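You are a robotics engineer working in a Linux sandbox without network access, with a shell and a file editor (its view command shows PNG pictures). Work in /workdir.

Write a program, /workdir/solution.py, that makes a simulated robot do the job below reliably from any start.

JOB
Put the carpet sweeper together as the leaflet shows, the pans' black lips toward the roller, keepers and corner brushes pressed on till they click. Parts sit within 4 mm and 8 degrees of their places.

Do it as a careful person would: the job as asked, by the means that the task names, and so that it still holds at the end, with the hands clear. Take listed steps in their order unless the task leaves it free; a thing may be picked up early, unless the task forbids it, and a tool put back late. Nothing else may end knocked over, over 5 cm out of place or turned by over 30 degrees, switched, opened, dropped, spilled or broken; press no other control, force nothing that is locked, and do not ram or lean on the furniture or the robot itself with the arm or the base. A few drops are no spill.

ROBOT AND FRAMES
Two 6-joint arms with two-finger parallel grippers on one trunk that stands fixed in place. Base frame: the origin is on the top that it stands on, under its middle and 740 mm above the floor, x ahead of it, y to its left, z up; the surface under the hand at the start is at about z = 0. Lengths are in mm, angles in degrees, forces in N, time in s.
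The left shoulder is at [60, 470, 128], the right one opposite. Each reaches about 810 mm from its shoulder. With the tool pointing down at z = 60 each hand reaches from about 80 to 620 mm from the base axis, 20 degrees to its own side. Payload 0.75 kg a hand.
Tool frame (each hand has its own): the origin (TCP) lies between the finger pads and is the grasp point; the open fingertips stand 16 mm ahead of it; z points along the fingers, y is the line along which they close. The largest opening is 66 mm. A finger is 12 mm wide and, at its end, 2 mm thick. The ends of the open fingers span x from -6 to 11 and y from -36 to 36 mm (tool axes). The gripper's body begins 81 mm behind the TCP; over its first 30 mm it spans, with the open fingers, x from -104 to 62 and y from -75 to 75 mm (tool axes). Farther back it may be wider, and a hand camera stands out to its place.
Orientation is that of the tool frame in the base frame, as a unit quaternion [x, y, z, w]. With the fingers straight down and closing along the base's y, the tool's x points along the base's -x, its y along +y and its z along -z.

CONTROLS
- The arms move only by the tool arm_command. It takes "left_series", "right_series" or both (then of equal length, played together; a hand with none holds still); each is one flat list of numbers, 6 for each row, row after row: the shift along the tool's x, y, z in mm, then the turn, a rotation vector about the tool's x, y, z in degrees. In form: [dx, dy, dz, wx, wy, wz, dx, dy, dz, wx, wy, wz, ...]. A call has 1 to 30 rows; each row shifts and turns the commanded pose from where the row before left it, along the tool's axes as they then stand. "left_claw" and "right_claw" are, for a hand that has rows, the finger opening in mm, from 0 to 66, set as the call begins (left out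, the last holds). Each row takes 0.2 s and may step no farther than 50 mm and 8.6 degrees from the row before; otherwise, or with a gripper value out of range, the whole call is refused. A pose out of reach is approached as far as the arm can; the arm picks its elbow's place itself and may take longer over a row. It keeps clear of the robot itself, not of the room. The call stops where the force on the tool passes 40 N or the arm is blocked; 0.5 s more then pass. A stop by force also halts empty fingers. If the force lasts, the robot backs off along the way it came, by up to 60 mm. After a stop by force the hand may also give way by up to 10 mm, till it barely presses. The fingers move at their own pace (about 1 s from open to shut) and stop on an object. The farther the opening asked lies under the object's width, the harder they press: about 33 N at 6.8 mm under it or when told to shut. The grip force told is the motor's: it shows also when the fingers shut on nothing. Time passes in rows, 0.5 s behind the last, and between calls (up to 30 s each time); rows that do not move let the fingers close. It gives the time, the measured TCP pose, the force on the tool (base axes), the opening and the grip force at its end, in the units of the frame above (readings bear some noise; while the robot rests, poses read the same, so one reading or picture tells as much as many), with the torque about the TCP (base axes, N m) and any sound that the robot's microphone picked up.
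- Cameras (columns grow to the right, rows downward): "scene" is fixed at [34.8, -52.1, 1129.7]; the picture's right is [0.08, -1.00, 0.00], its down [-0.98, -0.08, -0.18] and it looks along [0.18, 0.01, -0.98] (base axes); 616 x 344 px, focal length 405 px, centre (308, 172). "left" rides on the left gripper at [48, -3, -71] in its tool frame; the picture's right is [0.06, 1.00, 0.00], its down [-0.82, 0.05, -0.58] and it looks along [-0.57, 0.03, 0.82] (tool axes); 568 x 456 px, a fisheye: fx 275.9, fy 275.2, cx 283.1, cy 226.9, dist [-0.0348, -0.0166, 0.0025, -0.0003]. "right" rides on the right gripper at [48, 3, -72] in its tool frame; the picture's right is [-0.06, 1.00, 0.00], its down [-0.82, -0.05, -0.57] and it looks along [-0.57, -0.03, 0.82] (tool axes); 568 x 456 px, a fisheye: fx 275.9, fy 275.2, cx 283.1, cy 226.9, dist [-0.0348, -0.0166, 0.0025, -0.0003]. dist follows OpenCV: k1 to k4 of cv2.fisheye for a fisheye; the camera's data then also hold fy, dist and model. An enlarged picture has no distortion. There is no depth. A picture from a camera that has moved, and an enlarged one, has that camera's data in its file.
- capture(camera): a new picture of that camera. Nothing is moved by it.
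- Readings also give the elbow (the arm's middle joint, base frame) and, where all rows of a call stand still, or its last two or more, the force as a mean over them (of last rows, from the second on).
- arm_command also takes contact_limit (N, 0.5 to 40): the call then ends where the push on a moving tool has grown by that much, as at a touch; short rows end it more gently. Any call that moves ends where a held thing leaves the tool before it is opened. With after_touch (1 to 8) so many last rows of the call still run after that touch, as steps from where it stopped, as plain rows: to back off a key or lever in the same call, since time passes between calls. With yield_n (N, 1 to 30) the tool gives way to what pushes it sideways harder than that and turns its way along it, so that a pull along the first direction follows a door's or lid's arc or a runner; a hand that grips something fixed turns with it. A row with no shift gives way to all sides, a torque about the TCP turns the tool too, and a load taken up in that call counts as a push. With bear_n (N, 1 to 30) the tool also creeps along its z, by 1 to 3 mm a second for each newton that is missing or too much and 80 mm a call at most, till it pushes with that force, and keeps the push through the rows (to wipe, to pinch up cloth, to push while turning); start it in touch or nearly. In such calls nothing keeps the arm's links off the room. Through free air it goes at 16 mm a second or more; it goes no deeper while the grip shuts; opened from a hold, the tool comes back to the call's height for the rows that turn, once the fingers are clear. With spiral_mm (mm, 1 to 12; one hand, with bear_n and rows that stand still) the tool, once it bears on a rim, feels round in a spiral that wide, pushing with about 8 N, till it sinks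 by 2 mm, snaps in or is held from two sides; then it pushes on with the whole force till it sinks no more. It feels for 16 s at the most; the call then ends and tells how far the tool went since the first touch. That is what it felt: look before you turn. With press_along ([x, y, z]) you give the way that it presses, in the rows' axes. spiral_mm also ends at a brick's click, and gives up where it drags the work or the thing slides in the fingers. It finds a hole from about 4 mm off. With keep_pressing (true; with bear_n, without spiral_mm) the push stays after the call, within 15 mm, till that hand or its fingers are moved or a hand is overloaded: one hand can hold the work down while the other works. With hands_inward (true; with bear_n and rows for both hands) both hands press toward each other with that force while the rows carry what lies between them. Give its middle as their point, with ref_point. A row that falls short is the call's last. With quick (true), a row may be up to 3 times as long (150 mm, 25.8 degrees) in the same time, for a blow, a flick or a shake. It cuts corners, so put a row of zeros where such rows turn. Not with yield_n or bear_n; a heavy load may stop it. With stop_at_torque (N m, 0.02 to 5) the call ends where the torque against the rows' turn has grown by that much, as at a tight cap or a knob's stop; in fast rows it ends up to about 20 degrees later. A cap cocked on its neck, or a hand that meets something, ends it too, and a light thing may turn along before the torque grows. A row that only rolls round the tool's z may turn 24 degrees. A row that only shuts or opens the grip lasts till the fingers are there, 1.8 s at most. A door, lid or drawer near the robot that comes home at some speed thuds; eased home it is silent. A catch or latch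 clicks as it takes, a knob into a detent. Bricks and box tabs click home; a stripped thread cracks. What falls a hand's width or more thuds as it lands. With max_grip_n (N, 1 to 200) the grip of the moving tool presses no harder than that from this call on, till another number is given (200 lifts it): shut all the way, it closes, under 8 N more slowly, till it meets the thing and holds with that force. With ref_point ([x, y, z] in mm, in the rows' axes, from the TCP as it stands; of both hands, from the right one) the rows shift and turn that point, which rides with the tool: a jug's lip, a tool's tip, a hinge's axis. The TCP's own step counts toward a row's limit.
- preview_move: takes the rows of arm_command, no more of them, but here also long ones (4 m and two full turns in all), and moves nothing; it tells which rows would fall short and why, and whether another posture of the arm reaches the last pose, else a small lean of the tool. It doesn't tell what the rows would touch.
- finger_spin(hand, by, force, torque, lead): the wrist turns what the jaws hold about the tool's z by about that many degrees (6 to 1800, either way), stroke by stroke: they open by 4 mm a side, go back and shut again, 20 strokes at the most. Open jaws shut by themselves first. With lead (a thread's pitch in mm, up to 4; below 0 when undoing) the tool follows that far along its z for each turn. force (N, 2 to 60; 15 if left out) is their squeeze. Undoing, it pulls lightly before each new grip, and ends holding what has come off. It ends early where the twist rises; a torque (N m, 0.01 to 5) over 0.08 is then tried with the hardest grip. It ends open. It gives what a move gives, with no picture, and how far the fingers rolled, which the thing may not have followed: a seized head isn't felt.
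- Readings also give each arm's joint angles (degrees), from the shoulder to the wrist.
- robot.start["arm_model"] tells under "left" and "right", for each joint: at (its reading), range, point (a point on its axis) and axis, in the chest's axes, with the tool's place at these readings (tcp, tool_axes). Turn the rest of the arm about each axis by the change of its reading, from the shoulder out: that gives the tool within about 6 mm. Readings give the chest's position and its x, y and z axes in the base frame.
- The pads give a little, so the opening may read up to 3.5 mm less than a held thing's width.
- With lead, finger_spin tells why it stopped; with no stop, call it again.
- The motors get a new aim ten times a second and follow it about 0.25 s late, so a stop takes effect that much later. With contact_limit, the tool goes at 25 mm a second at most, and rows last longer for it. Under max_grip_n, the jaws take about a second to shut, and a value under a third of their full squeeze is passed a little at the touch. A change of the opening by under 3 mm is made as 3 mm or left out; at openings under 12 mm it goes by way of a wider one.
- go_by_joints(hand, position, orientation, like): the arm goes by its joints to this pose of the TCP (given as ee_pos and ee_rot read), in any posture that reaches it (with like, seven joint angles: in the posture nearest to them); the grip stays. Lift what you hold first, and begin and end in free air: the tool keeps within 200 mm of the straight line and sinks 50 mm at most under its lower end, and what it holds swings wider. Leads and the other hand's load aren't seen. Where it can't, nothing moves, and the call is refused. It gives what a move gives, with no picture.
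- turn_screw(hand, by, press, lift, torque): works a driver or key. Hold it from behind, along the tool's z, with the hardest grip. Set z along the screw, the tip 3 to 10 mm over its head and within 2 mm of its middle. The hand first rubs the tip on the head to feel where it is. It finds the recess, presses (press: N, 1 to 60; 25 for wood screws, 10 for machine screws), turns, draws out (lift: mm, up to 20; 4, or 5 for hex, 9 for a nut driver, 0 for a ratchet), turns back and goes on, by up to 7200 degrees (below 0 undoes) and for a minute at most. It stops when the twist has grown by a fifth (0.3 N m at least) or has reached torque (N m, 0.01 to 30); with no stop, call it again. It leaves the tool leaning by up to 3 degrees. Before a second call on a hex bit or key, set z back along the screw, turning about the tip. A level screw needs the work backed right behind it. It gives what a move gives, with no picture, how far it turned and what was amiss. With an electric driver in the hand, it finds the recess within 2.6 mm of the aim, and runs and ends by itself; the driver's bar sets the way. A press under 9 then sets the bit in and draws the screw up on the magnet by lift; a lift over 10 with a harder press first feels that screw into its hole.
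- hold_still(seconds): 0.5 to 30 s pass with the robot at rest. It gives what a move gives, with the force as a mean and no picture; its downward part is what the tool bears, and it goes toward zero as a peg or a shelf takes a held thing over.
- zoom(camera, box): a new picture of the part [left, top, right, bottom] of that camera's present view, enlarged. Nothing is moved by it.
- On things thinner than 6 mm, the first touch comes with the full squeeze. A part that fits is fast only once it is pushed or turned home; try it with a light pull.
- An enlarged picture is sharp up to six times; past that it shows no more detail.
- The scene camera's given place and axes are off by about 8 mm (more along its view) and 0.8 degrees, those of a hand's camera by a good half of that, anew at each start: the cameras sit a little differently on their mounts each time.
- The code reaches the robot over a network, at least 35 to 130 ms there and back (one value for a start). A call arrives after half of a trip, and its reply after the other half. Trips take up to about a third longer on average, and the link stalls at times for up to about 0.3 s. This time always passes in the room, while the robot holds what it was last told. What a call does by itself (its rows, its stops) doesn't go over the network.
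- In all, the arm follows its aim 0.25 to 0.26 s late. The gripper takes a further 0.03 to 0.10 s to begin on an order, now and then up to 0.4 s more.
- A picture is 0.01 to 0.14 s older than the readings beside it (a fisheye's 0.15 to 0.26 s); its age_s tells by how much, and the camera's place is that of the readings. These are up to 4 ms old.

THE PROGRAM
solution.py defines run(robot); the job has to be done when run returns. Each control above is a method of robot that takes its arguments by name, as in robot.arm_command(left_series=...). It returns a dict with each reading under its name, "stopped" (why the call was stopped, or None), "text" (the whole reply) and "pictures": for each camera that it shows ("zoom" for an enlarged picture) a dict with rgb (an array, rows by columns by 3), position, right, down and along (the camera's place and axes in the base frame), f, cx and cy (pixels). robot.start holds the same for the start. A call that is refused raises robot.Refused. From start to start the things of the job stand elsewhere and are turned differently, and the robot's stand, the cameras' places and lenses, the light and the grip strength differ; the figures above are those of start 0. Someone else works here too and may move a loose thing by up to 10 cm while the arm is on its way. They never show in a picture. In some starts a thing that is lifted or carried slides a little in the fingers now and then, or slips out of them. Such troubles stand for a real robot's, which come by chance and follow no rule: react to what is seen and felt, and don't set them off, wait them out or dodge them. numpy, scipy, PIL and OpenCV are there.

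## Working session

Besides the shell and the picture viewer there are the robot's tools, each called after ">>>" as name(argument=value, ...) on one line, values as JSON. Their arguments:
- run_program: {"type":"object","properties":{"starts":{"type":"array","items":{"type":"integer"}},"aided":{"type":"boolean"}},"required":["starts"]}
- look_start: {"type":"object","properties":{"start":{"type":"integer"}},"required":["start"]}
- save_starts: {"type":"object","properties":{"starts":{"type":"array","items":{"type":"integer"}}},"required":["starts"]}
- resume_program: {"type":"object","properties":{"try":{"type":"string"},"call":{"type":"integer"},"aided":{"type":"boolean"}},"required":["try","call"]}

Start 0 reads:
time: 0.0
left_ee_pos: [394.5, 469.3, 202.5]
left_ee_rot: [0.0, 1.0, 0.001, -0.009]
left_force: [0.1, -1.1, 0.2]
left_torque: [-0.01, 0.01, 0.0]
left_opening: 65.9
left_grasp_force: 0.1
left_joint angles: [0.2, -3.7, 0.0, 99.3, -0.1, 85.5, 0.1]
left_elbow: [100.0, 470.0, 430.8]
right_ee_pos: [318.5, -431.0, 302.7]
right_ee_rot: [-0.001, 1.0, -0.003, -0.008]
right_force: [0.3, 0.7, 1.0]
right_torque: [0.0, 0.01, 0.0]
right_opening: 65.9
right_grasp_force: 0.0
right_joint angles: [8.7, -16.3, 0.0, 92.9, -0.1, 104.4, 8.5]
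right_elbow: [33.0, -474.0, 433.0]
chest position: [0.0, -0.1, 127.9]
chest axes: [[1.0, 0.0004, 0.0], [-0.0004, 1.0, 0.0], [0.0, 0.0, 1.0]]
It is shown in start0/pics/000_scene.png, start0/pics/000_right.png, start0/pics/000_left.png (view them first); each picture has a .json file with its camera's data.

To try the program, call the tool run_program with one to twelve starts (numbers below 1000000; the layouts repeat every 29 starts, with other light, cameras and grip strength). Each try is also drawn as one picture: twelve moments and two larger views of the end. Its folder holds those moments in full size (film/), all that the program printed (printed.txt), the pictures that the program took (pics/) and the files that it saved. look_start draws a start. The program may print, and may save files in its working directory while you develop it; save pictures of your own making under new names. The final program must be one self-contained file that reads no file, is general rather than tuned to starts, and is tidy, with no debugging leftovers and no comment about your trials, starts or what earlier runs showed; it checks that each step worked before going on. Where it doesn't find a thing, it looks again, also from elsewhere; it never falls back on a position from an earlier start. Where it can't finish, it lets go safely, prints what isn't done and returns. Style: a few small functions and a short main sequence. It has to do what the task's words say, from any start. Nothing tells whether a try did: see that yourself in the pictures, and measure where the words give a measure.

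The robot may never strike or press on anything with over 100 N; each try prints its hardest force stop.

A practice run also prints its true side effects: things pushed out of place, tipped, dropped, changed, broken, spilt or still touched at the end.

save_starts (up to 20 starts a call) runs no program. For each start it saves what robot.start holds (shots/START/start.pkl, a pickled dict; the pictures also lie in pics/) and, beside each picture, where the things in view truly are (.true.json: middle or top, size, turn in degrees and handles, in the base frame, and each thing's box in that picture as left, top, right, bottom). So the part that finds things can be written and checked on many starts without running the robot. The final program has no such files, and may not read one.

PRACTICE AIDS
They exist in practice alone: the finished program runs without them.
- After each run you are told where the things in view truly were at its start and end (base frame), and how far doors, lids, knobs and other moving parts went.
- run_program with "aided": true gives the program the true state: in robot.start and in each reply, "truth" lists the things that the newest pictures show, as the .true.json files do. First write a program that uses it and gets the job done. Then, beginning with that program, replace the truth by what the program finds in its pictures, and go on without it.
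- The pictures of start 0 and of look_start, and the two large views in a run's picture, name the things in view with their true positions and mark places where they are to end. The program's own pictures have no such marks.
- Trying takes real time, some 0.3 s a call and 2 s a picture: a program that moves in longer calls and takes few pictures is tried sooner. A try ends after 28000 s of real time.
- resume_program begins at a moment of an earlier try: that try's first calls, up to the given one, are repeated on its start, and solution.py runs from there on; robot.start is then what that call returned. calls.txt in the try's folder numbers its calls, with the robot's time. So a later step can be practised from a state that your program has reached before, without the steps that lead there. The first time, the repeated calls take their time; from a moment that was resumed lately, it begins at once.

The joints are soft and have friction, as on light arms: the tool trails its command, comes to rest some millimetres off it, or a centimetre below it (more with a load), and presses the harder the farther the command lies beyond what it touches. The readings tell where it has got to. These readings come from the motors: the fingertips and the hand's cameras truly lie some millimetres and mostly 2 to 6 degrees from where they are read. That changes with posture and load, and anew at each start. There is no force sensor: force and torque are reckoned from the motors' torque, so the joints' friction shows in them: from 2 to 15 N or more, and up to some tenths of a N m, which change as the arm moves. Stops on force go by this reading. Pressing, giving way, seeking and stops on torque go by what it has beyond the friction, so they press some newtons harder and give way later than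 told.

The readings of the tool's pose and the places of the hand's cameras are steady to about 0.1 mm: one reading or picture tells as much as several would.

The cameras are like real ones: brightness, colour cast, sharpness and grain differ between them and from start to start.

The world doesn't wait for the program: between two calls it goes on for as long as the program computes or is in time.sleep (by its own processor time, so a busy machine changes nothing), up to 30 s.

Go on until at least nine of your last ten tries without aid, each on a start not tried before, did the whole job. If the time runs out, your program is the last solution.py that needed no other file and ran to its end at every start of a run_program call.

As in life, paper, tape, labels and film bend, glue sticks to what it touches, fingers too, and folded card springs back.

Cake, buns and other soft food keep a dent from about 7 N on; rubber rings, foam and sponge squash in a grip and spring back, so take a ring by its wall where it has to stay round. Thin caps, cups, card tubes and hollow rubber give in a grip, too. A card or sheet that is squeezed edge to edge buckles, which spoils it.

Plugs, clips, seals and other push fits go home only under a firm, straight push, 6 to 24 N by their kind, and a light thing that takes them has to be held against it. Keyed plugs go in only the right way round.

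```bash
cd /workdir; ls -laR . | head -50; for f in start0/pics/*.json; do echo $f; cat $f; echo; done; nproc; free -g; python3 --version
```

```text
.:
total 16
drwxr-xr-x  4 agent agent 4096 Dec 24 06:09 .
drwxr-xr-x 22 root  root  4096 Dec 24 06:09 ..
drwxr-xr-x  2 agent agent 4096 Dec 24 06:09 pics
drwxr-xr-x  3 agent agent 4096 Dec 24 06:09 start0

./pics:
total 8
drwxr-xr-x 2 agent agent 4096 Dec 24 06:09 .
drwxr-xr-x 4 agent agent 4096 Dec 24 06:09 ..

./start0:
total 12
drwxr-xr-x 3 agent agent 4096 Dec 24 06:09 .
drwxr-xr-x 4 agent agent 4096 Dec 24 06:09 ..
drwxr-xr-x 2 agent agent 4096 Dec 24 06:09 pics

./start0/pics:
total 1008
drwxr-xr-x 2 agent agent   4096 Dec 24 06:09 .
drwxr-xr-x 3 agent agent   4096 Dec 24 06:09 ..
-rw-r--r-- 1 agent agent    272 Jan  1  1970 000_left.json
-rw-r--r-- 1 agent agent 286031 Jan  1  1970 000_left.png
-rw-r--r-- 1 agent agent    276 Jan  1  1970 000_right.json
-rw-r--r-- 1 agent agent 354697 Jan  1  1970 000_right.png
-rw-r--r-- 1 agent agent    195 Jan  1  1970 000_scene.json
-rw-r--r-- 1 agent agent 365615 Jan  1  1970 000_scene.png
start0/pics/000_left.json
{"position": [347.6, 465.4, 274.6], "right": [-0.059, 0.9983, 0.0015], "down": [0.8265, 0.0481, 0.5608], "along": [0.5598, 0.0343, -0.8279], "f": 275.9, "cx": 283.1, "cy": 226.9, "fy": 275.2, "dist": [-0.0348, -0.0166, 0.0025, -0.0003], "model": "fisheye", "age_s": 0.175}
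start0/pics/000_right.json
{"position": [272.6, -428.5, 374.4], "right": [0.0575, 0.9983, -0.0069], "down": [0.8256, -0.0436, 0.5624], "along": [0.5612, -0.0381, -0.8268], "f": 275.9, "cx": 283.1, "cy": 226.9, "fy": 275.2, "dist": [-0.0348, -0.0166, 0.0025, -0.0003], "model": "fisheye", "age_s": 0.196}
start0/pics/000_scene.json
{"position": [34.8, -52.1, 1129.7], "right": [0.0807, -0.9967, 0.0], "down": [-0.9799, -0.0793, -0.1832], "along": [0.1826, 0.0148, -0.9831], "f": 405.1, "cx": 308.0, "cy": 172.0, "age_s": 0.083}
2
               total        used        free      shared  buff/cache   available
Mem:               3           0           3           0           0           3
Swap:              0           0           0
Python 3.13.15
```

View /workdir/start0/pics/000_scene.png

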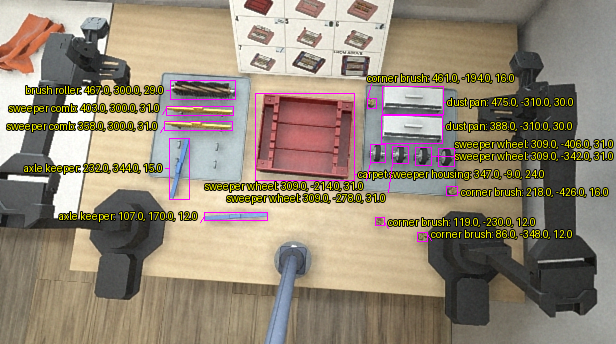

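View /workdir/start0/pics/000_right.png

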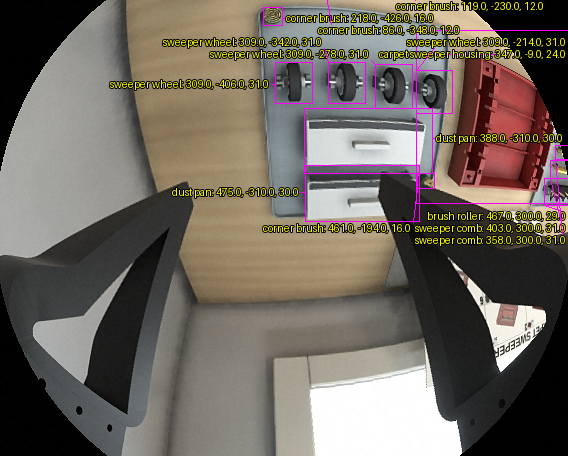

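View /workdir/start0/pics/000_left.png

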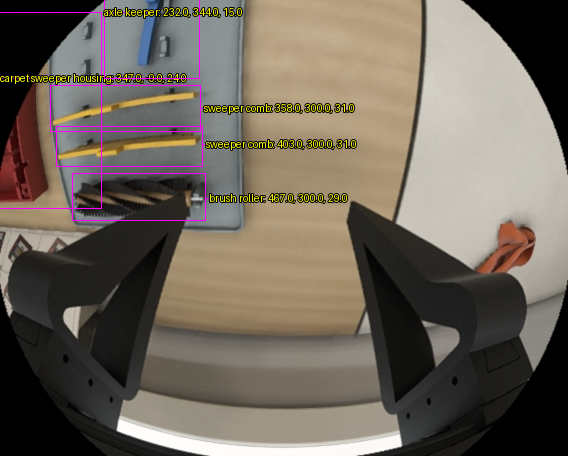

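>>> save_starts(starts=[0,1,2,3,4,5,6,7,8,9,10,11,12,13,14,15,16,17,18,19])

```text
shots/0: start.pkl, pics/000_scene.true.json, pics/000_right.true.json, pics/000_left.true.json
shots/1: start.pkl, pics/000_scene.true.json, pics/000_right.true.json, pics/000_left.true.json
shots/2: start.pkl, pics/000_scene.true.json, pics/000_right.true.json, pics/000_left.true.json
shots/3: start.pkl, pics/000_scene.true.json, pics/000_right.true.json, pics/000_left.true.json
shots/4: start.pkl, pics/000_scene.true.json, pics/000_right.true.json, pics/000_left.true.json
shots/5: start.pkl, pics/000_scene.true.json, pics/000_right.true.json, pics/000_left.true.json
shots/6: start.pkl, pics/000_scene.true.json, pics/000_right.true.json, pics/000_left.true.json
shots/7: start.pkl, pics/000_scene.true.json, pics/000_right.true.json, pics/000_left.true.json
shots/8: start.pkl, pics/000_scene.true.json, pics/000_right.true.json, pics/000_left.true.json
shots/9: start.pkl, pics/000_scene.true.json, pics/000_right.true.json, pics/000_left.true.json
shots/10: start.pkl, pics/000_scene.true.json, pics/000_right.true.json, pics/000_left.true.json
shots/11: start.pkl, pics/000_scene.true.json, pics/000_right.true.json, pics/000_left.true.json
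shots/12: start.pkl, pics/000_scene.true.json, pics/000_right.true.json, pics/000_left.true.json
shots/13: start.pkl, pics/000_scene.true.json, pics/000_right.true.json, pics/000_left.true.json
shots/14: start.pkl, pics/000_scene.true.json, pics/000_right.true.json, pics/000_left.true.json
shots/15: start.pkl, pics/000_scene.true.json, pics/000_right.true.json, pics/000_left.true.json
shots/16: start.pkl, pics/000_scene.true.json, pics/000_right.true.json, pics/000_left.true.json
shots/17: start.pkl, pics/000_scene.true.json, pics/000_right.true.json, pics/000_left.true.json
shots/18: start.pkl, pics/000_scene.true.json, pics/000_right.true.json, pics/000_left.true.json
shots/19: start.pkl, pics/000_scene.true.json, pics/000_right.true.json, pics/000_left.true.json
```

>>> look_start(start=1)

```text
time: 0.0
left_ee_pos: [349.4, 42.1, 216.6]
left_ee_rot: [0.004, 1.0, 0.01, -0.007]
left_force: [-0.3, -0.1, 0.7]
left_torque: [-0.01, -0.01, 0.05]
left_opening: 65.9
left_grasp_force: 0.1
left_joint angles: [55.9, 39.6, 0.0, 31.9, 0.0, 109.9, 55.4]
left_elbow: [193.1, 274.1, 320.9]
right_ee_pos: [338.3, -402.7, 298.6]
right_ee_rot: [-0.001, 1.0, -0.002, -0.009]
right_force: [-1.1, 0.4, 0.1]
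right_torque: [0.0, -0.02, -0.02]
right_opening: 65.9
right_grasp_force: 0.0
right_joint angles: [13.6, -11.8, 0.0, 89.4, 0.0, 103.5, 13.4]
right_elbow: [56.9, -470.9, 434.0]
chest position: [0.1, -0.0, 128.0]
chest axes: [[1.0, 0.0004, 0.0], [-0.0004, 1.0, 0.0], [0.0, 0.0, 1.0]]
pictures: runs/002_start1/pics/000_scene.png, runs/002_start1/pics/000_right.png, runs/002_start1/pics/000_left.png
```

```bash
cd /workdir; ls shots/0 shots/0/pics; cat shots/0/pics/000_scene.true.json; echo; python3 -c "
import pickle
s=pickle.load(open('shots/0/start.pkl','rb'))
for k,v in s.items():
    if k=='pictures':
        for c,p in v.items(): print(c,{a:(b.shape if a=='rgb' else b) for a,b in p.items()})
    else: print(k,repr(v))
"; pip list 2>/dev/null
```

```text
shots/0:
pics
start.pkl

shots/0/pics:
000_left.json
000_left.png
000_left.true.json
000_right.json
000_right.png
000_right.true.json
000_scene.json
000_scene.png
000_scene.true.json
{"time_s": 0.0, "things": [{"name": "carpet sweeper housing", "centre": [347.0, -9.0, 24.0], "size": [260.0, 228.0, 47.0], "yaw": -91.0, "tilt": 0, "foot_top_z": [0.0, 47.0], "box": [255, 93, 354, 180]}, {"name": "brush roller", "centre": [467.0, 300.0, 29.0], "size": [190.0, 43.0, 43.0], "yaw": -90.0, "tilt": 11, "foot_top_z": [4.0, 54.0], "box": [170, 80, 235, 99]}, {"name": "sweeper comb", "centre": [403.0, 300.0, 31.0], "size": [190.0, 5.0, 49.0], "yaw": -90.0, "tilt": 0, "foot_top_z": [6.0, 55.0], "box": [166, 106, 233, 115]}, {"name": "dust pan", "centre": [475.0, -310.0, 30.0], "size": [165.0, 62.0, 52.0], "yaw": -90.0, "tilt": 0, "foot_top_z": [4.0, 56.0], "box": [382, 86, 443, 114]}, {"name": "sweeper wheel", "centre": [309.0, -214.0, 31.0], "size": [42.0, 50.0, 50.0], "yaw": -90.0, "tilt": 11, "foot_top_z": [2.0, 60.0], "box": [370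, 144, 385, 162]}, {"name": "sweeper wheel", "centre": [309.0, -278.0, 31.0], "size": [42.0, 50.0, 50.0], "yaw": -90.0, "tilt": 11, "foot_top_z": [2.0, 60.0], "box": [392, 146, 408, 163]}, {"name": "sweeper comb", "centre": [358.0, 300.0, 31.0], "size": [190.0, 5.0, 49.0], "yaw": -90.0, "tilt": 0, "foot_top_z": [6.0, 55.0], "box": [164, 121, 232, 130]}, {"name": "dust pan", "centre": [388.0, -310.0, 30.0], "size": [165.0, 62.0, 52.0], "yaw": -90.0, "tilt": 0, "foot_top_z": [4.0, 56.0], "box": [381, 115, 442, 143]}, {"name": "sweeper wheel", "centre": [309.0, -342.0, 31.0], "size": [42.0, 50.0, 50.0], "yaw": -90.0, "tilt": 11, "foot_top_z": [2.0, 60.0], "box": [415, 147, 431, 165]}, {"name": "sweeper wheel", "centre": [309.0, -406.0, 31.0], "size": [42.0, 50.0, 50.0], "yaw": -90.0, "tilt": 11, "foot_top_z": [2.0, 60.0], "box": [438, 148, 454, 166]}, {"name": "axle keeper", "centre": [107.0, 170.0, 12.0], "size": [12.0, 176.0, 23.0], "yaw": 7.0, "tilt": 0, "foot_top_z": [0.0, 23.0], "box": [204, 212, 267, 220]}, {"name": "corner brush", "centre": [119.0, -230.0, 12.0], "size": [23.0, 23.0, 23.0], "yaw": -152.0, "tilt": 0, "foot_top_z": [0.0, 23.0], "box": [375, 217, 384, 225]}, {"name": "corner brush", "centre": [218.0, -426.0, 16.0], "size": [23.0, 23.0, 23.0], "yaw": -1.0, "tilt": 0, "foot_top_z": [4.0, 27.0], "box": [446, 186, 457, 195]}, {"name": "axle keeper", "centre": [232.0, 344.0, 15.0], "size": [12.0, 176.0, 23.0], "yaw": 82.0, "tilt": 1, "foot_top_z": [2.0, 27.0], "box": [169, 138, 189, 199]}, {"name": "corner brush", "centre": [461.0, -194.0, 16.0], "size": [23.0, 23.0, 23.0], "yaw": 106.0, "tilt": 0, "foot_top_z": [4.0, 27.0], "box": [367, 98, 376, 108]}, {"name": "corner brush", "centre": [86.0, -348.0, 12.0], "size": [23.0, 23.0, 23.0], "yaw": 110.0, "tilt":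 0, "foot_top_z": [0.0, 23.0], "box": [417, 232, 427, 241]}]}
stopped None
text 'time: 0.0\nleft_ee_pos: [394.5, 469.3, 202.5]\nleft_ee_rot: [0.0, 1.0, 0.001, -0.009]\nleft_force: [0.1, -1.1, 0.2]\nleft_torque: [-0.01, 0.01, 0.0]\nleft_opening: 65.9\nleft_grasp_force: 0.1\nleft_joint angles: [0.2, -3.7, 0.0, 99.3, -0.1, 85.5, 0.1]\nleft_elbow: [100.0, 470.0, 430.8]\nright_ee_pos: [318.5, -431.0, 302.7]\nright_ee_rot: [-0.001, 1.0, -0.003, -0.008]\nright_force: [0.3, 0.7, 1.0]\nright_torque: [0.0, 0.01, 0.0]\nright_opening: 65.9\nright_grasp_force: 0.0\nright_joint angles: [8.7, -16.3, 0.0, 92.9, -0.1, 104.4, 8.5]\nright_elbow: [33.0, -474.0, 433.0]\nchest position: [0.0, -0.1, 127.9]\nchest axes: [[1.0, 0.0004, 0.0], [-0.0004, 1.0, 0.0], [0.0, 0.0, 1.0]]'
time 0.0
left_ee_pos [394.5, 469.3, 202.5]
left_ee_rot [0.0, 1.0, 0.001, -0.009]
left_force [0.1, -1.1, 0.2]
left_torque [-0.01, 0.01, 0.0]
left_opening 65.9
left_grasp_force 0.1
left_joint angles [0.2, -3.7, 0.0, 99.3, -0.1, 85.5, 0.1]
left_elbow [100.0, 470.0, 430.8]
right_ee_pos [318.5, -431.0, 302.7]
right_ee_rot [-0.001, 1.0, -0.003, -0.008]
right_force [0.3, 0.7, 1.0]
right_torque [0.0, 0.01, 0.0]
right_opening 65.9
right_grasp_force 0.0
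right_joint angles [8.7, -16.3, 0.0, 92.9, -0.1, 104.4, 8.5]
right_elbow [33.0, -474.0, 433.0]
chest position [0.0, -0.1, 127.9]
chest axes [[1.0, 0.0004, 0.0], [-0.0004, 1.0, 0.0], [0.0, 0.0, 1.0]]
scene {'position': array([  34.8,  -52.1, 1129.7]), 'right': array([ 0.0807, -0.9967,  0.    ]), 'down': array([-0.9799, -0.0793, -0.1832]), 'along': array([ 0.1826,  0.0148, -0.9831]), 'f': 405.1, 'cx': 308.0, 'cy': 172.0, 'age_s': 0.083, 'rgb': (344, 616, 3)}
right {'position': array([ 272.6, -428.5,  374.4]), 'right': array([ 0.0575,  0.9983, -0.0069]), 'down': array([ 0.8256, -0.0436,  0.5624]), 'along': array([ 0.5612, -0.0381, -0.8268]), 'f': 275.9, 'cx': 283.1, 'cy': 226.9, 'fy': 275.2, 'dist': array([-0.0348, -0.0166,  0.0025, -0.0003]), 'model': 'fisheye', 'age_s': 0.196, 'rgb': (456, 568, 3)}
left {'position': array([347.6, 465.4, 274.6]), 'right': array([-0.059 ,  0.9983,  0.0015]), 'down': array([0.8265, 0.0481, 0.5608]), 'along': array([ 0.5598,  0.0343, -0.8279]), 'f': 275.9, 'cx': 283.1, 'cy': 226.9, 'fy': 275.2, 'dist': array([-0.0348, -0.0166,  0.0025, -0.0003]), 'model': 'fisheye', 'age_s': 0.175, 'rgb': (456, 568, 3)}
arm_model {'left': {'at': [0.23, -3.74, 0.0, 99.33, -0.1, 85.45, 0.13], 'range': [[-175.0, 175.0], [-104.0, 70.0], [0.0, 0.0], [2.0, 178.0], [-175.0, 175.0], [-105.0, 126.0], [-175.0, 175.0]], 'point': [[60.0, 470.0, -48.0], [60.0, 470.0, 0.0], [60.0, 470.0, 0.0], [99.9, 469.8, 303.3], [298.9, 469.0, 283.8], [398.4, 468.6, 274.1], [396.5, 468.8, 169.3]], 'axis': [[0.0, 0.0, -1.0], [0.004, 1.0, 0.0], [0.0, 0.0, 0.0], [0.004, 1.0, 0.0], [-0.9952, 0.004, 0.0973], [0.0042, 1.0, 0.0018], [0.0181, -0.0019, 0.9998]], 'slides': [False, False, False, False, False, False, False], 'tcp': [394.9, 469.0, 74.4], 'tool_axes': [[-0.9998, 0.0011, 0.0173], [0.0011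, 1.0, 0.0019], [-0.0173, 0.0019, -0.9998]]}, 'right': {'at': [8.68, -16.31, 0.0, 92.86, -0.13, 104.43, 8.5], 'range': [[-175.0, 175.0], [-104.0, 70.0], [0.0, 0.0], [2.0, 178.0], [-175.0, 175.0], [-105.0, 126.0], [-175.0, 175.0]], 'point': [[60.0, -470.0, -48.0], [60.0, -470.0, 0.0], [60.0, -470.0, 0.0], [33.2, -474.1, 304.7], [225.5, -444.7, 351.2], [321.6, -430.1, 374.4], [319.9, -430.6, 269.7]], 'axis': [[0.0, 0.0, 1.0], [-0.1509, 0.9885, 0.0], [0.0, 0.0, 0.0], [-0.1509, 0.9885, 0.0], [0.9615, 0.1468, 0.2325], [-0.1504, 0.9886, -0.0023], [-0.0165, -0.0048, -0.9999]], 'slides': [False, False, False, False, False, False, False], 'tcp': [318.4, -431.0, 174.7], 'tool_axes': [[-0.9999, -0.0017, 0.0158], [-0.0017, 1.0, -0.0048], [-0.0157, -0.0048, -0.9999]]}}
```

View /workdir/runs/002_start1/pics/000_scene.png

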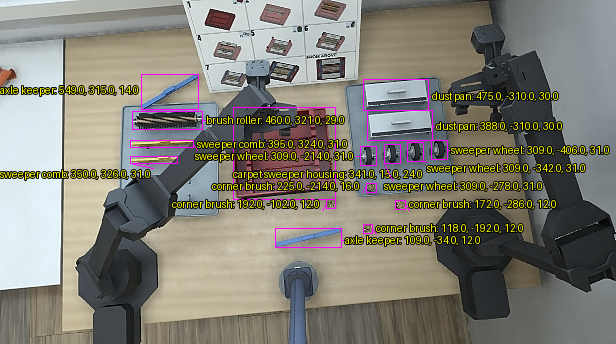

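>>> save_starts(starts=[20,21,22,23,24,25,26,27,28,29,30,31,32,33,34,35,36,37,38,39])

```text
shots/20: start.pkl, pics/000_scene.true.json, pics/000_right.true.json, pics/000_left.true.json
shots/21: start.pkl, pics/000_scene.true.json, pics/000_right.true.json, pics/000_left.true.json
shots/22: start.pkl, pics/000_scene.true.json, pics/000_right.true.json, pics/000_left.true.json
shots/23: start.pkl, pics/000_scene.true.json, pics/000_right.true.json, pics/000_left.true.json
shots/24: start.pkl, pics/000_scene.true.json, pics/000_right.true.json, pics/000_left.true.json
shots/25: start.pkl, pics/000_scene.true.json, pics/000_right.true.json, pics/000_left.true.json
shots/26: start.pkl, pics/000_scene.true.json, pics/000_right.true.json, pics/000_left.true.json
shots/27: start.pkl, pics/000_scene.true.json, pics/000_right.true.json, pics/000_left.true.json
shots/28: start.pkl, pics/000_scene.true.json, pics/000_right.true.json, pics/000_left.true.json
shots/29: start.pkl, pics/000_scene.true.json, pics/000_right.true.json, pics/000_left.true.json
shots/30: start.pkl, pics/000_scene.true.json, pics/000_right.true.json, pics/000_left.true.json
shots/31: start.pkl, pics/000_scene.true.json, pics/000_right.true.json, pics/000_left.true.json
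shots/32: start.pkl, pics/000_scene.true.json, pics/000_right.true.json, pics/000_left.true.json
shots/33: start.pkl, pics/000_scene.true.json, pics/000_right.true.json, pics/000_left.true.json
shots/34: start.pkl, pics/000_scene.true.json, pics/000_right.true.json, pics/000_left.true.json
shots/35: start.pkl, pics/000_scene.true.json, pics/000_right.true.json, pics/000_left.true.json
shots/36: start.pkl, pics/000_scene.true.json, pics/000_right.true.json, pics/000_left.true.json
shots/37: start.pkl, pics/000_scene.true.json, pics/000_right.true.json, pics/000_left.true.json
shots/38: start.pkl, pics/000_scene.true.json, pics/000_right.true.json, pics/000_left.true.json
shots/39: start.pkl, pics/000_scene.true.json, pics/000_right.true.json, pics/000_left.true.json
```

```bash
cd /workdir; cat > solution.py <<'E'
def run(robot):
    for box in [(230,0,390,80),(240,80,370,190),(150,65,260,135),(150,130,280,230),(360,75,470,150),(360,135,470,200),(360,200,440,250),(235,0,285,40),(280,0,330,40),(325,0,375,40),(235,35,285,80),(280,35,330,80),(325,35,375,80)]:
        r=robot.zoom(camera="scene",box=list(box))
        print(r['text']); p=r['pictures']['zoom']; print({a:(b.shape if a=='rgb' else b) for a,b in p.items()})
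E
python3 - <<'E'
import json,pickle
for s in range(20):
    t=json.load(open(f'shots/{s}/pics/000_scene.true.json'))['things']
    st=pickle.load(open(f'shots/{s}/start.pkl','rb'))
    print('---',s,st['left_ee_pos'],st['right_ee_pos'],st['pictures']['scene']['position'],st['pictures']['scene']['f'], st['chest position'])
    t.sort(key=lambda x:x['name'])
    print('; '.join(f"{x['name'].split()[-1]} {[int(v) for v in x['centre']]} {int(x['yaw'])}" for x in t))
E
```

```text
--- 0 [394.5, 469.3, 202.5] [318.5, -431.0, 302.7] [  34.8  -52.1 1129.7] 405.1 [0.0, -0.1, 127.9]
keeper [107, 170, 12] 7; keeper [232, 344, 15] 82; roller [467, 300, 29] -90; housing [347, -9, 24] -91; brush [119, -230, 12] -152; brush [218, -426, 16] -1; brush [461, -194, 16] 106; brush [86, -348, 12] 110; pan [475, -310, 30] -90; pan [388, -310, 30] -90; comb [403, 300, 31] -90; comb [358, 300, 31] -90; wheel [309, -214, 31] -90; wheel [309, -278, 31] -90; wheel [309, -342, 31] -90; wheel [309, -406, 31] -90
--- 1 [349.4, 42.1, 216.6] [338.3, -402.7, 298.6] [  87.  -37. 1107.] 408.3 [0.1, -0.0, 128.0]
keeper [549, 315, 14] -152; keeper [109, -34, 12] 8; roller [460, 321, 29] -93; housing [341, 15, 24] -89; brush [192, -102, 12] 31; brush [172, -286, 12] 175; brush [118, -192, 12] -124; brush [225, -214, 16] -71; pan [475, -310, 30] -90; pan [388, -310, 30] -90; comb [395, 324, 31] -93; comb [350, 326, 31] -93; wheel [309, -214, 31] -90; wheel [309, -278, 31] -90; wheel [309, -342, 31] -90; wheel [309, -406, 31] -90
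--- 2 [396.0, 471.9, 281.5] [382.3, -365.4, 288.3] [ 7.7100e+01 -1.0000e+00  1.1273e+03] 432.7 [-0.0, 0.3, 128.1]
keeper [207, 187, 15] -90; keeper [66, 299, 12] -7; roller [467, 300, 29] -90; housing [332, 2, 24] -91; brush [314, -480, 12] -22; brush [486, -68, 12] -156; brush [156, -197, 12] -84; brush [217, -383, 16] 61; pan [476, -341, 30] -91; pan [35, -261, 26] 107; comb [403, 300, 31] -90; comb [358, 300, 31] -90; wheel [309, -214, 31] -90; wheel [309, -278, 31] -90; wheel [309, -342, 31] -90; wheel [309, -406, 31] -90
--- 3 [394.5, 471.6, 202.4] [299.7, -291.8, 310.8] [-102.2   79.2 1107.4] 472.6 [0.0, -0.1, 127.9]
keeper [311, 140, 6] -86; keeper [215, 346, 15] 139; roller [467, 300, 29] -90; housing [328, -4, 24] -87; brush [137, -35, 12] -93; brush [173, -390, 12] -67; brush [357, -514, 12] -20; brush [132, -221, 12] -168; pan [475, -310, 30] -90; pan [388, -310, 30] -90; comb [403, 300, 31] -90; comb [358, 300, 31] -90; wheel [309, -214, 31] -90; wheel [309, -278, 31] -90; wheel [309, -342, 31] -90; wheel [309, -406, 31] -90
--- 4 [395.5, 469.5, 258.5] [377.4, -443.1, 265.6] [  86.3 -233.  1104.2] 335.2 [0.0, -0.0, 127.9]
keeper [130, 110, 12] 161; keeper [216, 375, 15] 173; roller [468, 300, 29] -90; housing [342, 10, 24] -94; brush [132, -133, 12] 103; brush [226, -398, 16] 145; brush [164, -270, 12] -83; brush [237, -491, 12] -107; pan [467, -346, 30] 92; pan [388, -310, 30] -90; comb [403, 300, 31] -90; comb [358, 300, 31] -90; wheel [309, -214, 31] -90; wheel [309, -278, 31] -90; wheel [309, -342, 31] -90; wheel [309, -406, 31] -90
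--- 5 [287.8, 9.2, 217.3] [309.1, -281.9, 281.4] [ -25.1   54.  1162.4] 472.6 [0.1, -0.1, 128.1]
keeper [198, 233, 14] 12; keeper [251, 300, 18] 0; roller [467, 300, 29] -90; housing [328, -10, 24] -90; brush [372, -464, 12] -177; brush [68, -141, 12] 17; brush [413, -192, 16] -5; brush [134, -166, 12] 167; pan [475, -310, 30] -90; pan [590, -334, 26] 87; comb [403, 300, 31] -90; comb [358, 300, 31] -90; wheel [309, -214, 31] -90; wheel [309, -278, 31] -90; wheel [309, -342, 31] -90; wheel [309, -406, 31] -90
--- 6 [287.2, 6.1, 216.8] [363.9, -324.9, 243.1] [  29.7  -86.  1114.4] 388.1 [0.2, 0.0, 128.2]
keeper [72, 269, 12] -160; keeper [201, 350, 18] 0; roller [417, 350, 29] -90; housing [265, 54, 24] -94; brush [430, 41, 12] 2; brush [221, -444, 12] -118; brush [69, -207, 12] -149; brush [30, -100, 12] -160; pan [425, -260, 30] -90; pan [338, -260, 30] -90; comb [353, 350, 31] -90; comb [308, 350, 31] -90; wheel [259, -164, 31] -90; wheel [259, -228, 31] -90; wheel [259, -292, 31] -90; wheel [259, -356, 31] -90
--- 7 [346.5, 65.7, 217.4] [369.6, -263.2, 241.9] [-199.3  715.7 1170.3] 472.6 [-0.1, 0.0, 128.0]
keeper [103, 112, 12] 146; keeper [239, 424, 15] -72; roller [467, 350, 29] -90; housing [337, 31, 24] -90; brush [494, -13, 12] 14; brush [449, -375, 16] 34; brush [247, -459, 12] 143; brush [117, -78, 12] -96; pan [412, -242, 30] 81; pan [46, -262, 26] 124; comb [403, 350, 31] -90; comb [358, 350, 31] -90; wheel [309, -164, 31] -90; wheel [309, -228, 31] -90; wheel [309, -292, 31] -90; wheel [309, -356, 31] -90
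--- 8 [287.4, 2.2, 217.0] [373.9, -337.1, 279.7] [ -53.7   53.2 1088.6] 415.3 [-0.0, 0.1, 128.0]
keeper [209, 169, 15] 96; keeper [220, 303, 16] 1; roller [463, 292, 29] -89; housing [338, -5, 24] -90; brush [165, -103, 12] -147; brush [126, -216, 12] 51; brush [270, -164, 12] -9; brush [101, -76, 12] -21; pan [475, -310, 30] -90; pan [388, -310, 30] -90; comb [398, 291, 31] -89; comb [353, 290, 31] -89; wheel [309, -214, 31] -90; wheel [309, -278, 31] -90; wheel [309, -342, 31] -90; wheel [309, -406, 31] -90
--- 9 [394.7, 468.6, 202.0] [286.4, -305.6, 348.1] [-101.5 -127.5 1110.4] 456.3 [-0.1, -0.1, 128.2]
keeper [223, 168, 15] 106; keeper [185, 326, 12] -14; roller [468, 300, 29] -90; housing [338, -5, 24] -90; brush [500, -95, 12] 96; brush [200, -164, 12] -5; brush [136, -44, 12] 134; brush [152, -301, 12] -16; pan [286, -511, 26] -169; pan [388, -310, 30] -90; comb [403, 300, 31] -90; comb [358, 300, 31] -90; wheel [309, -214, 31] -90; wheel [309, -278, 31] -90; wheel [309, -342, 31] -90; wheel [309, -406, 31] -90
--- 10 [394.6, 468.5, 201.9] [315.0, -372.9, 343.8] [-220.2    1.6 1067.2] 419.6 [0.1, 0.1, 128.3]
keeper [253, 350, 18] 0; keeper [99, 314, 14] 126; roller [418, 350, 29] -90; housing [271, 49, 24] -97; brush [108, -217, 12] -87; brush [93, -290, 12] -156; brush [329, -380, 16] -174; brush [229, -444, 12] 89; pan [425, -260, 30] -90; pan [338, -260, 30] -90; comb [353, 350, 31] -90; comb [308, 350, 31] -90; wheel [259, -164, 31] -90; wheel [259, -228, 31] -90; wheel [259, -292, 31] -90; wheel [259, -356, 31] -90
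--- 11 [396.4, 468.2, 294.6] [360.3, -433.9, 302.0] [ -84.3  104.8 1139.9] 472.6 [-0.1, -0.1, 127.8]
keeper [303, 200, 18] 0; keeper [122, 208, 12] 9; roller [467, 200, 29] -90; housing [329, -124, 24] -87; brush [289, -587, 12] -138; brush [161, -108, 12] -30; brush [338, -584, 12] 61; brush [57, -144, 12] -107; pan [475, -410, 30] -90; pan [388, -410, 30] -90; comb [403, 200, 31] -90; comb [358, 200, 31] -90; wheel [309, -314, 31] -90; wheel [309, -378, 31] -90; wheel [309, -442, 31] -90; wheel [309, -506, 31] -90
--- 12 [287.7, 2.3, 217.0] [330.1, -347.3, 276.3] [-204.1  -27.3 1422.4] 472.6 [0.2, 0.1, 128.0]
keeper [160, 207, 12] -168; keeper [225, 367, 15] 91; roller [467, 300, 29] -90; housing [348, 13, 24] -92; brush [155, 33, 12] -169; brush [164, -136, 12] -18; brush [405, -485, 12] 70; brush [98, -258, 12] -29; pan [475, -310, 30] -90; pan [388, -310, 30] -90; comb [403, 300, 31] -90; comb [358, 300, 31] -90; wheel [309, -214, 31] -90; wheel [309, -278, 31] -90; wheel [309, -342, 31] -90; wheel [309, -406, 31] -90
--- 13 [395.1, 468.6, 240.6] [363.4, -471.3, 247.2] [  59.    -9.7 1179.4] 439.3 [-0.1, 0.0, 127.8]
keeper [118, 63, 12] 173; keeper [364, 49, 12] -90; roller [468, 200, 29] -90; housing [362, -114, 24] -92; brush [137, -325, 12] 131; brush [200, -61, 12] -177; brush [173, -598, 12] -30; brush [250, -359, 16] 15; pan [475, -410, 30] -90; pan [388, -410, 30] -90; comb [403, 200, 31] -90; comb [358, 200, 31] -90; wheel [309, -314, 31] -90; wheel [309, -378, 31] -90; wheel [309, -442, 31] -90; wheel [309, -506, 31] -90
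--- 14 [284.6, 47.4, 258.6] [327.1, -260.8, 282.6] [ -38.9  -52.2 1123.9] 386.5 [0.1, 0.1, 128.1]
keeper [295, 363, 18] 2; keeper [219, 317, 16] 171; roller [460, 368, 29] -88; housing [341, 34, 24] -84; brush [224, -372, 16] -16; brush [141, -220, 12] 89; brush [284, -446, 12] -48; brush [229, -270, 16] 101; pan [475, -260, 30] -90; pan [388, -260, 30] -90; comb [395, 366, 31] -88; comb [350, 365, 31] -88; wheel [309, -164, 31] -90; wheel [309, -228, 31] -90; wheel [309, -292, 31] -90; wheel [309, -356, 31] -90
--- 15 [396.3, 471.9, 291.5] [311.0, -394.6, 299.0] [ -95.3  -16.9 1152.4] 445.2 [-0.2, -0.1, 128.0]
keeper [303, 200, 18] 0; keeper [198, 251, 14] 36; roller [467, 200, 29] -90; housing [326, -96, 24] -92; brush [149, -163, 12] 119; brush [170, -276, 12] -118; brush [425, -521, 16] -88; brush [262, -601, 12] 9; pan [475, -410, 30] -90; pan [388, -410, 30] -90; comb [403, 200, 31] -90; comb [358, 200, 31] -90; wheel [309, -314, 31] -90; wheel [309, -378, 31] -90; wheel [309, -442, 31] -90; wheel [309, -506, 31] -90
--- 16 [287.7, 6.7, 216.9] [325.0, -263.4, 296.6] [ -72.   -12.7 1050.9] 412.4 [0.1, -0.0, 128.1]
keeper [164, 178, 12] -169; keeper [196, 365, 14] 120; roller [467, 300, 29] -90; housing [338, -5, 24] -91; brush [486, -90, 12] -66; brush [162, -82, 12] -139; brush [145, -235, 12] 79; brush [577, -257, 12] -104; pan [475, -310, 30] -90; pan [388, -310, 30] -90; comb [403, 300, 31] -90; comb [358, 300, 31] -90; wheel [309, -214, 31] -90; wheel [309, -278, 31] -90; wheel [309, -342, 31] -90; wheel [309, -406, 31] -90
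--- 17 [395.0, 471.5, 241.6] [323.5, -406.4, 248.4] [  11.3 -236.9 1103.8] 472.6 [0.0, 0.1, 128.0]
keeper [250, 225, 18] 1; keeper [166, 209, 16] 0; roller [414, 228, 29] -89; housing [283, -75, 24] -91; brush [411, -246, 16] 145; brush [550, -310, 12] -87; brush [122, -217, 12] 20; brush [227, -531, 12] -119; pan [425, -360, 30] -90; pan [338, -360, 30] -90; comb [350, 227, 31] -89; comb [305, 226, 31] -89; wheel [259, -264, 31] -90; wheel [259, -328, 31] -90; wheel [259, -392, 31] -90; wheel [259, -456, 31] -90
--- 18 [395.4, 471.4, 256.2] [282.9, -363.6, 263.5] [  20.9  121.4 1102.1] 415.0 [0.1, -0.0, 128.0]
keeper [296, 316, 18] 3; keeper [185, 282, 14] -20; roller [461, 323, 29] -87; housing [322, -10, 24] -91; brush [287, -493, 12] 178; brush [241, -401, 16] -36; brush [137, 31, 12] -43; brush [434, -425, 16] 37; pan [475, -310, 30] -90; pan [388, -310, 30] -90; comb [396, 320, 31] -87; comb [351, 318, 31] -87; wheel [309, -214, 31] -90; wheel [309, -278, 31] -90; wheel [309, -342, 31] -90; wheel [309, -406, 31] -90
--- 19 [287.1, 14.5, 217.1] [391.3, -326.9, 219.5] [-195.3  274.6 1448.3] 472.6 [-0.1, 0.0, 128.0]
keeper [170, 237, 15] 90; keeper [104, 310, 14] -61; roller [409, 346, 29] -92; housing [316, 39, 24] -97; brush [59, -104, 12] -157; brush [31, -216, 12] 47; brush [227, -482, 12] -82; brush [142, -91, 12] -164; pan [425, -260, 30] -90; pan [338, -260, 30] -90; comb [344, 349, 31] -92; comb [299, 350, 31] -92; wheel [259, -164, 31] -90; wheel [259, -228, 31] -90; wheel [259, -292, 31] -90; wheel [259, -356, 31] -90
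```

>>> run_program(starts=[0])

```text
start 0: the program ran to its end; ended at 2 s after 13 calls; force stops 0; side effects: none; picture: runs/004_start0/film.png
truly, at the start (base frame, mm): carpet sweeper housing middle [347.0, -9.0, 24.0], turned -91.0 degrees; brush roller middle [467.0, 300.0, 29.0], turned -90.0 degrees; sweeper comb middle [403.0, 300.0, 31.0], turned -90.0 degrees; dust pan middle [475.0, -310.0, 30.0], turned -90.0 degrees; sweeper wheel middle [309.0, -214.0, 31.0], turned -90.0 degrees; sweeper wheel middle [309.0, -278.0, 31.0], turned -90.0 degrees; sweeper comb middle [358.0, 300.0, 31.0], turned -90.0 degrees; dust pan middle [388.0, -310.0, 30.0], turned -90.0 degrees; sweeper wheel middle [309.0, -342.0, 31.0], turned -90.0 degrees; sweeper wheel middle [309.0, -406.0, 31.0], turned -90.0 degrees; axle keeper middle [107.0, 170.0, 12.0], turned 7.0 degrees; corner brush middle [119.0, -230.0, 12.0], turned -152.0 degrees; corner brush middle [218.0, -426.0, 16.0], turned -1.0 degrees; axle keeper middle [232.0, 344.0, 15.0], turned 82.0 degrees; corner brush middle [461.0, -194.0, 16.0], turned 106.0 degrees; corner brush middle [86.0, -348.0, 12.0], turned 110.0 degrees
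truly, at the end (base frame, mm): carpet sweeper housing middle [347.0, -9.0, 24.0], turned -91.0 degrees; brush roller middle [467.0, 300.0, 29.0], turned -90.0 degrees; sweeper comb middle [403.0, 300.0, 31.0], turned -90.0 degrees; dust pan middle [475.0, -310.0, 30.0], turned -90.0 degrees; sweeper wheel middle [309.0, -214.0, 31.0], turned -90.0 degrees; sweeper wheel middle [309.0, -278.0, 31.0], turned -90.0 degrees; sweeper comb middle [358.0, 300.0, 31.0], turned -90.0 degrees; dust pan middle [388.0, -310.0, 30.0], turned -90.0 degrees; sweeper wheel middle [309.0, -342.0, 31.0], turned -90.0 degrees; sweeper wheel middle [309.0, -406.0, 31.0], turned -90.0 degrees; axle keeper middle [107.0, 170.0, 12.0], turned 7.0 degrees; corner brush middle [119.0, -230.0, 12.0], turned -152.0 degrees; corner brush middle [218.0, -426.0, 16.0], turned -1.0 degrees; axle keeper middle [232.0, 344.0, 15.0], turned 82.0 degrees; corner brush middle [461.0, -194.0, 16.0], turned 106.0 degrees; corner brush middle [86.0, -348.0, 12.0], turned 110.0 degrees
9, 'cx': -182.8, 'cy': 444.9, 'age_s': 0.11, 'rgb': (344, 616, 3)}
5.29 times; it has an f, cx and cy of its own
{'position': array([  34.8,  -52.1, 1129.7]), 'right': array([ 0.0807, -0.9967,  0.    ]), 'down': array([-0.9799, -0.0793, -0.1832]), 'along': array([ 0.1826,  0.0148, -0.9831]), 'f': 2143.7, 'cx': -258.3, 'cy': 195.8, 'age_s': 0.106, 'rgb': (344, 616, 3)}
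6.88 times; it has an f, cx and cy of its own
{'position': array([  34.8,  -52.1, 1129.7]), 'right': array([ 0.0807, -0.9967,  0.    ]), 'down': array([-0.9799, -0.0793, -0.1832]), 'along': array([ 0.1826,  0.0148, -0.9831]), 'f': 2786.8, 'cx': -325.0, 'cy': -192.6, 'age_s': 0.103, 'rgb': (344, 616, 3)}
8.60 times; it has an f, cx and cy of its own
{'position': array([  34.8,  -52.1, 1129.7]), 'right': array([ 0.0807, -0.9967,  0.    ]), 'down': array([-0.9799, -0.0793, -0.1832]), 'along': array([ 0.1826,  0.0148, -0.9831]), 'f': 3483.5, 'cx': 720.8, 'cy': 1479.2, 'age_s': 0.089, 'rgb': (344, 616, 3)}
8.60 times; it has an f, cx and cy of its own
{'position': array([  34.8,  -52.1, 1129.7]), 'right': array([ 0.0807, -0.9967,  0.    ]), 'down': array([-0.9799, -0.0793, -0.1832]), 'along': array([ 0.1826,  0.0148, -0.9831]), 'f': 3483.5, 'cx': 333.8, 'cy': 1479.2, 'age_s': 0.066, 'rgb': (344, 616, 3)}
8.60 times; it has an f, cx and cy of its own
{'position': array([  34.8,  -52.1, 1129.7]), 'right': array([ 0.0807, -0.9967,  0.    ]), 'down': array([-0.9799, -0.0793, -0.1832]), 'along': array([ 0.1826,  0.0148, -0.9831]), 'f': 3483.5, 'cx': -53.2, 'cy': 1479.2, 'age_s': 0.109, 'rgb': (344, 616, 3)}
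7.64 times; it has an f, cx and cy of its own
{'position': array([  34.8,  -52.1, 1129.7]), 'right': array([ 0.0807, -0.9967,  0.    ]), 'down': array([-0.9799, -0.0793, -0.1832]), 'along': array([ 0.1826,  0.0148, -0.9831]), 'f': 3096.5, 'cx': 674.9, 'cy': 1047.3, 'age_s': 0.086, 'rgb': (344, 616, 3)}
7.64 times; it has an f, cx and cy of its own
{'position': array([  34.8,  -52.1, 1129.7]), 'right': array([ 0.0807, -0.9967,  0.    ]), 'down': array([-0.9799, -0.0793, -0.1832]), 'along': array([ 0.1826,  0.0148, -0.9831]), 'f': 3096.5, 'cx': 330.9, 'cy': 1047.3, 'age_s': 0.082, 'rgb': (344, 616, 3)}
7.64 times; it has an f, cx and cy of its own
{'position': array([  34.8,  -52.1, 1129.7]), 'right': array([ 0.0807, -0.9967,  0.    ]), 'down': array([-0.9799, -0.0793, -0.1832]), 'along': array([ 0.1826,  0.0148, -0.9831]), 'f': 3096.5, 'cx': -13.1, 'cy': 1047.3, 'age_s': 0.059, 'rgb': (344, 616, 3)}
```

```bash
cd /workdir; ls -R runs/004_start0; cat runs/004_start0/calls.txt; head -c 1500 runs/004_start0/printed.txt; python3 -c "import numpy,scipy,cv2,PIL; print(numpy.__version__,scipy.__version__,cv2.__version__,PIL.__version__)"; python3 -c "import matplotlib"; python3 -c "import sklearn";python3 -c "import torch"; which gcc g++ cc
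```

```text
runs/004_start0:
calls.txt
film
film.png
pics
printed.txt
solution.py

runs/004_start0/film:
00_0s.png
01_0s.png
02_0s.png
03_0s.png
04_0s.png
05_0s.png
06_2s.png
07_2s.png
08_2s.png
09_2s.png
10_2s.png
11_2s.png

runs/004_start0/pics:
000_left.json
000_left.png
000_right.json
000_right.png
000_scene.json
000_scene.png
001_zoom.json
001_zoom.png
002_zoom.json
002_zoom.png
003_zoom.json
003_zoom.png
004_zoom.json
004_zoom.png
005_zoom.json
005_zoom.png
006_zoom.json
006_zoom.png
007_zoom.json
007_zoom.png
008_zoom.json
008_zoom.png
009_zoom.json
009_zoom.png
010_zoom.json
010_zoom.png
011_zoom.json
011_zoom.png
012_zoom.json
012_zoom.png
013_zoom.json
013_zoom.png
1 0.1 s zoom
2 0.2 s zoom
3 0.3 s zoom
4 0.5 s zoom
5 0.6 s zoom
6 0.7 s zoom
7 0.8 s zoom
8 0.9 s zoom
9 1.1 s zoom
10 1.2 s zoom
11 1.3 s zoom
12 1.4 s zoom
13 1.5 s zoom
3.85 times; it has an f, cx and cy of its own
{'position': array([  34.8,  -52.1, 1129.7]), 'right': array([ 0.0807, -0.9967,  0.    ]), 'down': array([-0.9799, -0.0793, -0.1832]), 'along': array([ 0.1826,  0.0148, -0.9831]), 'f': 1559.5, 'cx': 300.3, 'cy': 662.2, 'age_s': 0.05, 'rgb': (344, 616, 3)}
3.13 times; it has an f, cx and cy of its own
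{'position': array([  34.8,  -52.1, 1129.7]), 'right': array([ 0.0807, -0.9967,  0.    ]), 'down': array([-0.9799, -0.0793, -0.1832]), 'along': array([ 0.1826,  0.0148, -0.9831]), 'f': 1266.7, 'cx': 317.4, 'cy': 287.7, 'age_s': 0.093, 'rgb': (344, 616, 3)}
4.91 times; it has an f, cx and cy of its own
{'position': array([  34.8,  -52.1, 1129.7]), 'right': array([ 0.0807, -0.9967,  0.    ]), 'down': array([-0.9799, -0.0793, -0.1832]), 'along': array([ 0.1826,  0.0148, -0.9831]), 'f': 1990.6, 'cx': 814.2, 'cy': 525.8, 'age_s': 0.07, 'rgb': (344, 616, 3)}
3.44 times; it has an f, cx and cy of its own
{'position': array([  34.8,  -52.1, 1129.7]), 'right': array([ 0.0807, -0.9967,  0.    ]), 'down': array([-0.9799, -0.0793, -0.1832]), 'along': array([ 0.1826,  0.0148, -0.9831]), 'f': 1393.4, 'cx': 627.9, 'cy': 144.5, 'age_s': 0.066, 'rgb': (344, 616, 3)}
4.59 times; it has an f, cx and cy of its own
{'position': array([  34.8,  -52.1, 1129.7]), 'right': array([ 0.0807, -0.9967,  0.    ]), 'down': array([-0.9799, -0.0793, -0.1832]), 'along': array([ 0.1826,  0.0148, -0.9831]), 'f': 1857.9, 'cx': -182.8, 'cy': 444.9, 'age_s': 0.11, 'rgb': (32.3.5 1.16.1 4.12.0 12.3.0Traceback (most recent call last):
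  File "<string>", line 1, in <module>
    import matplotlib
ModuleNotFoundError: No module named 'matplotlib'
Traceback (most recent call last):
  File "<string>", line 1, in <module>
    import sklearn
ModuleNotFoundError: No module named 'sklearn'
Traceback (most recent call last):
  File "<string>", line 1, in <module>
    import torch
ModuleNotFoundError: No module named 'torch'
which: no gcc in (/usr/local/sbin:/usr/local/bin:/usr/sbin:/usr/bin:/sbin:/bin)
which: no g++ in (/usr/local/sbin:/usr/local/bin:/usr/sbin:/usr/bin:/sbin:/bin)
which: no cc in (/usr/local/sbin:/usr/local/bin:/usr/sbin:/usr/bin:/sbin:/bin)
```

View /workdir/runs/004_start0/film.png

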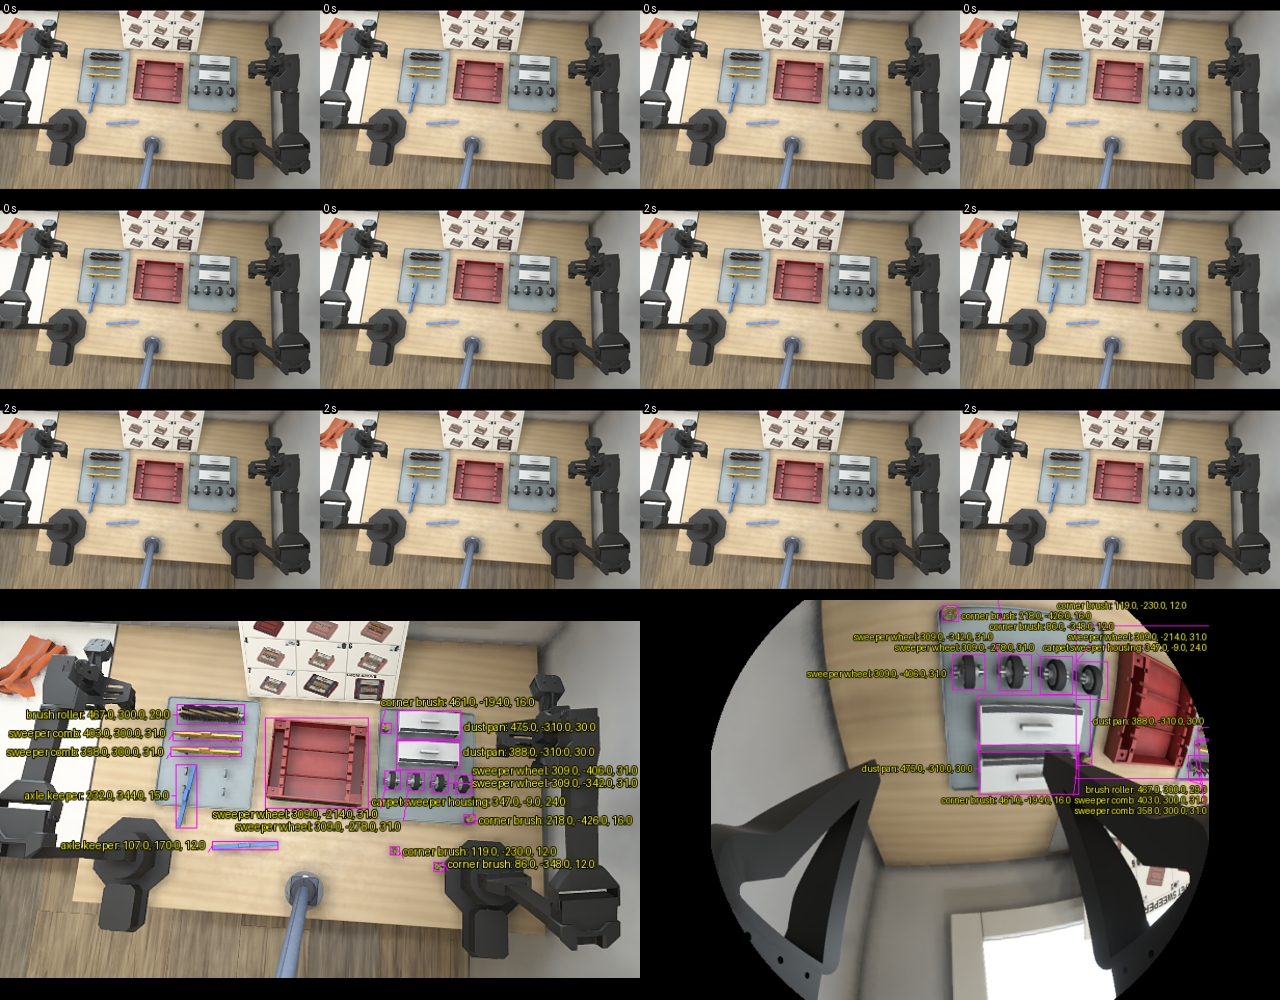

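```bash
cd /workdir; mkdir -p dev out; cat > dev/mont.py <<'E'
import sys,cv2,numpy as np
def mont(ims,cols,out,scale=1.0,labels=None):
    ims=[cv2.imread(i) if isinstance(i,str) else i for i in ims]
    ims=[cv2.resize(i,None,fx=scale,fy=scale,interpolation=cv2.INTER_CUBIC if scale>1 else cv2.INTER_AREA) for i in ims]
    h=max(i.shape[0] for i in ims); w=max(i.shape[1] for i in ims)
    rows=(len(ims)+cols-1)//cols
    M=np.zeros((rows*h,cols*w,3),np.uint8)
    for k,i in enumerate(ims):
        if i.ndim==2: i=cv2.cvtColor(i,cv2.COLOR_GRAY2BGR)
        r,c=divmod(k,cols); M[r*h:r*h+i.shape[0],c*w:c*w+i.shape[1]]=i
        if labels: cv2.putText(M,str(labels[k]),(c*w+3,r*h+14),0,0.45,(0,255,255),1)
    cv2.imwrite(out,M)
if __name__=='__main__':
    fs=sys.argv[4:]
    mont(fs,int(sys.argv[2]),sys.argv[1],float(sys.argv[3]),[f.split('/')[-1] for f in fs])
E
python3 dev/mont.py out/a.png 2 1.2 runs/004_start0/pics/00[2-7]_zoom.png; python3 dev/mont.py out/b.png 3 1 runs/004_start0/pics/00[89]_zoom.png runs/004_start0/pics/01?_zoom.png
```

```text
(no output)
```

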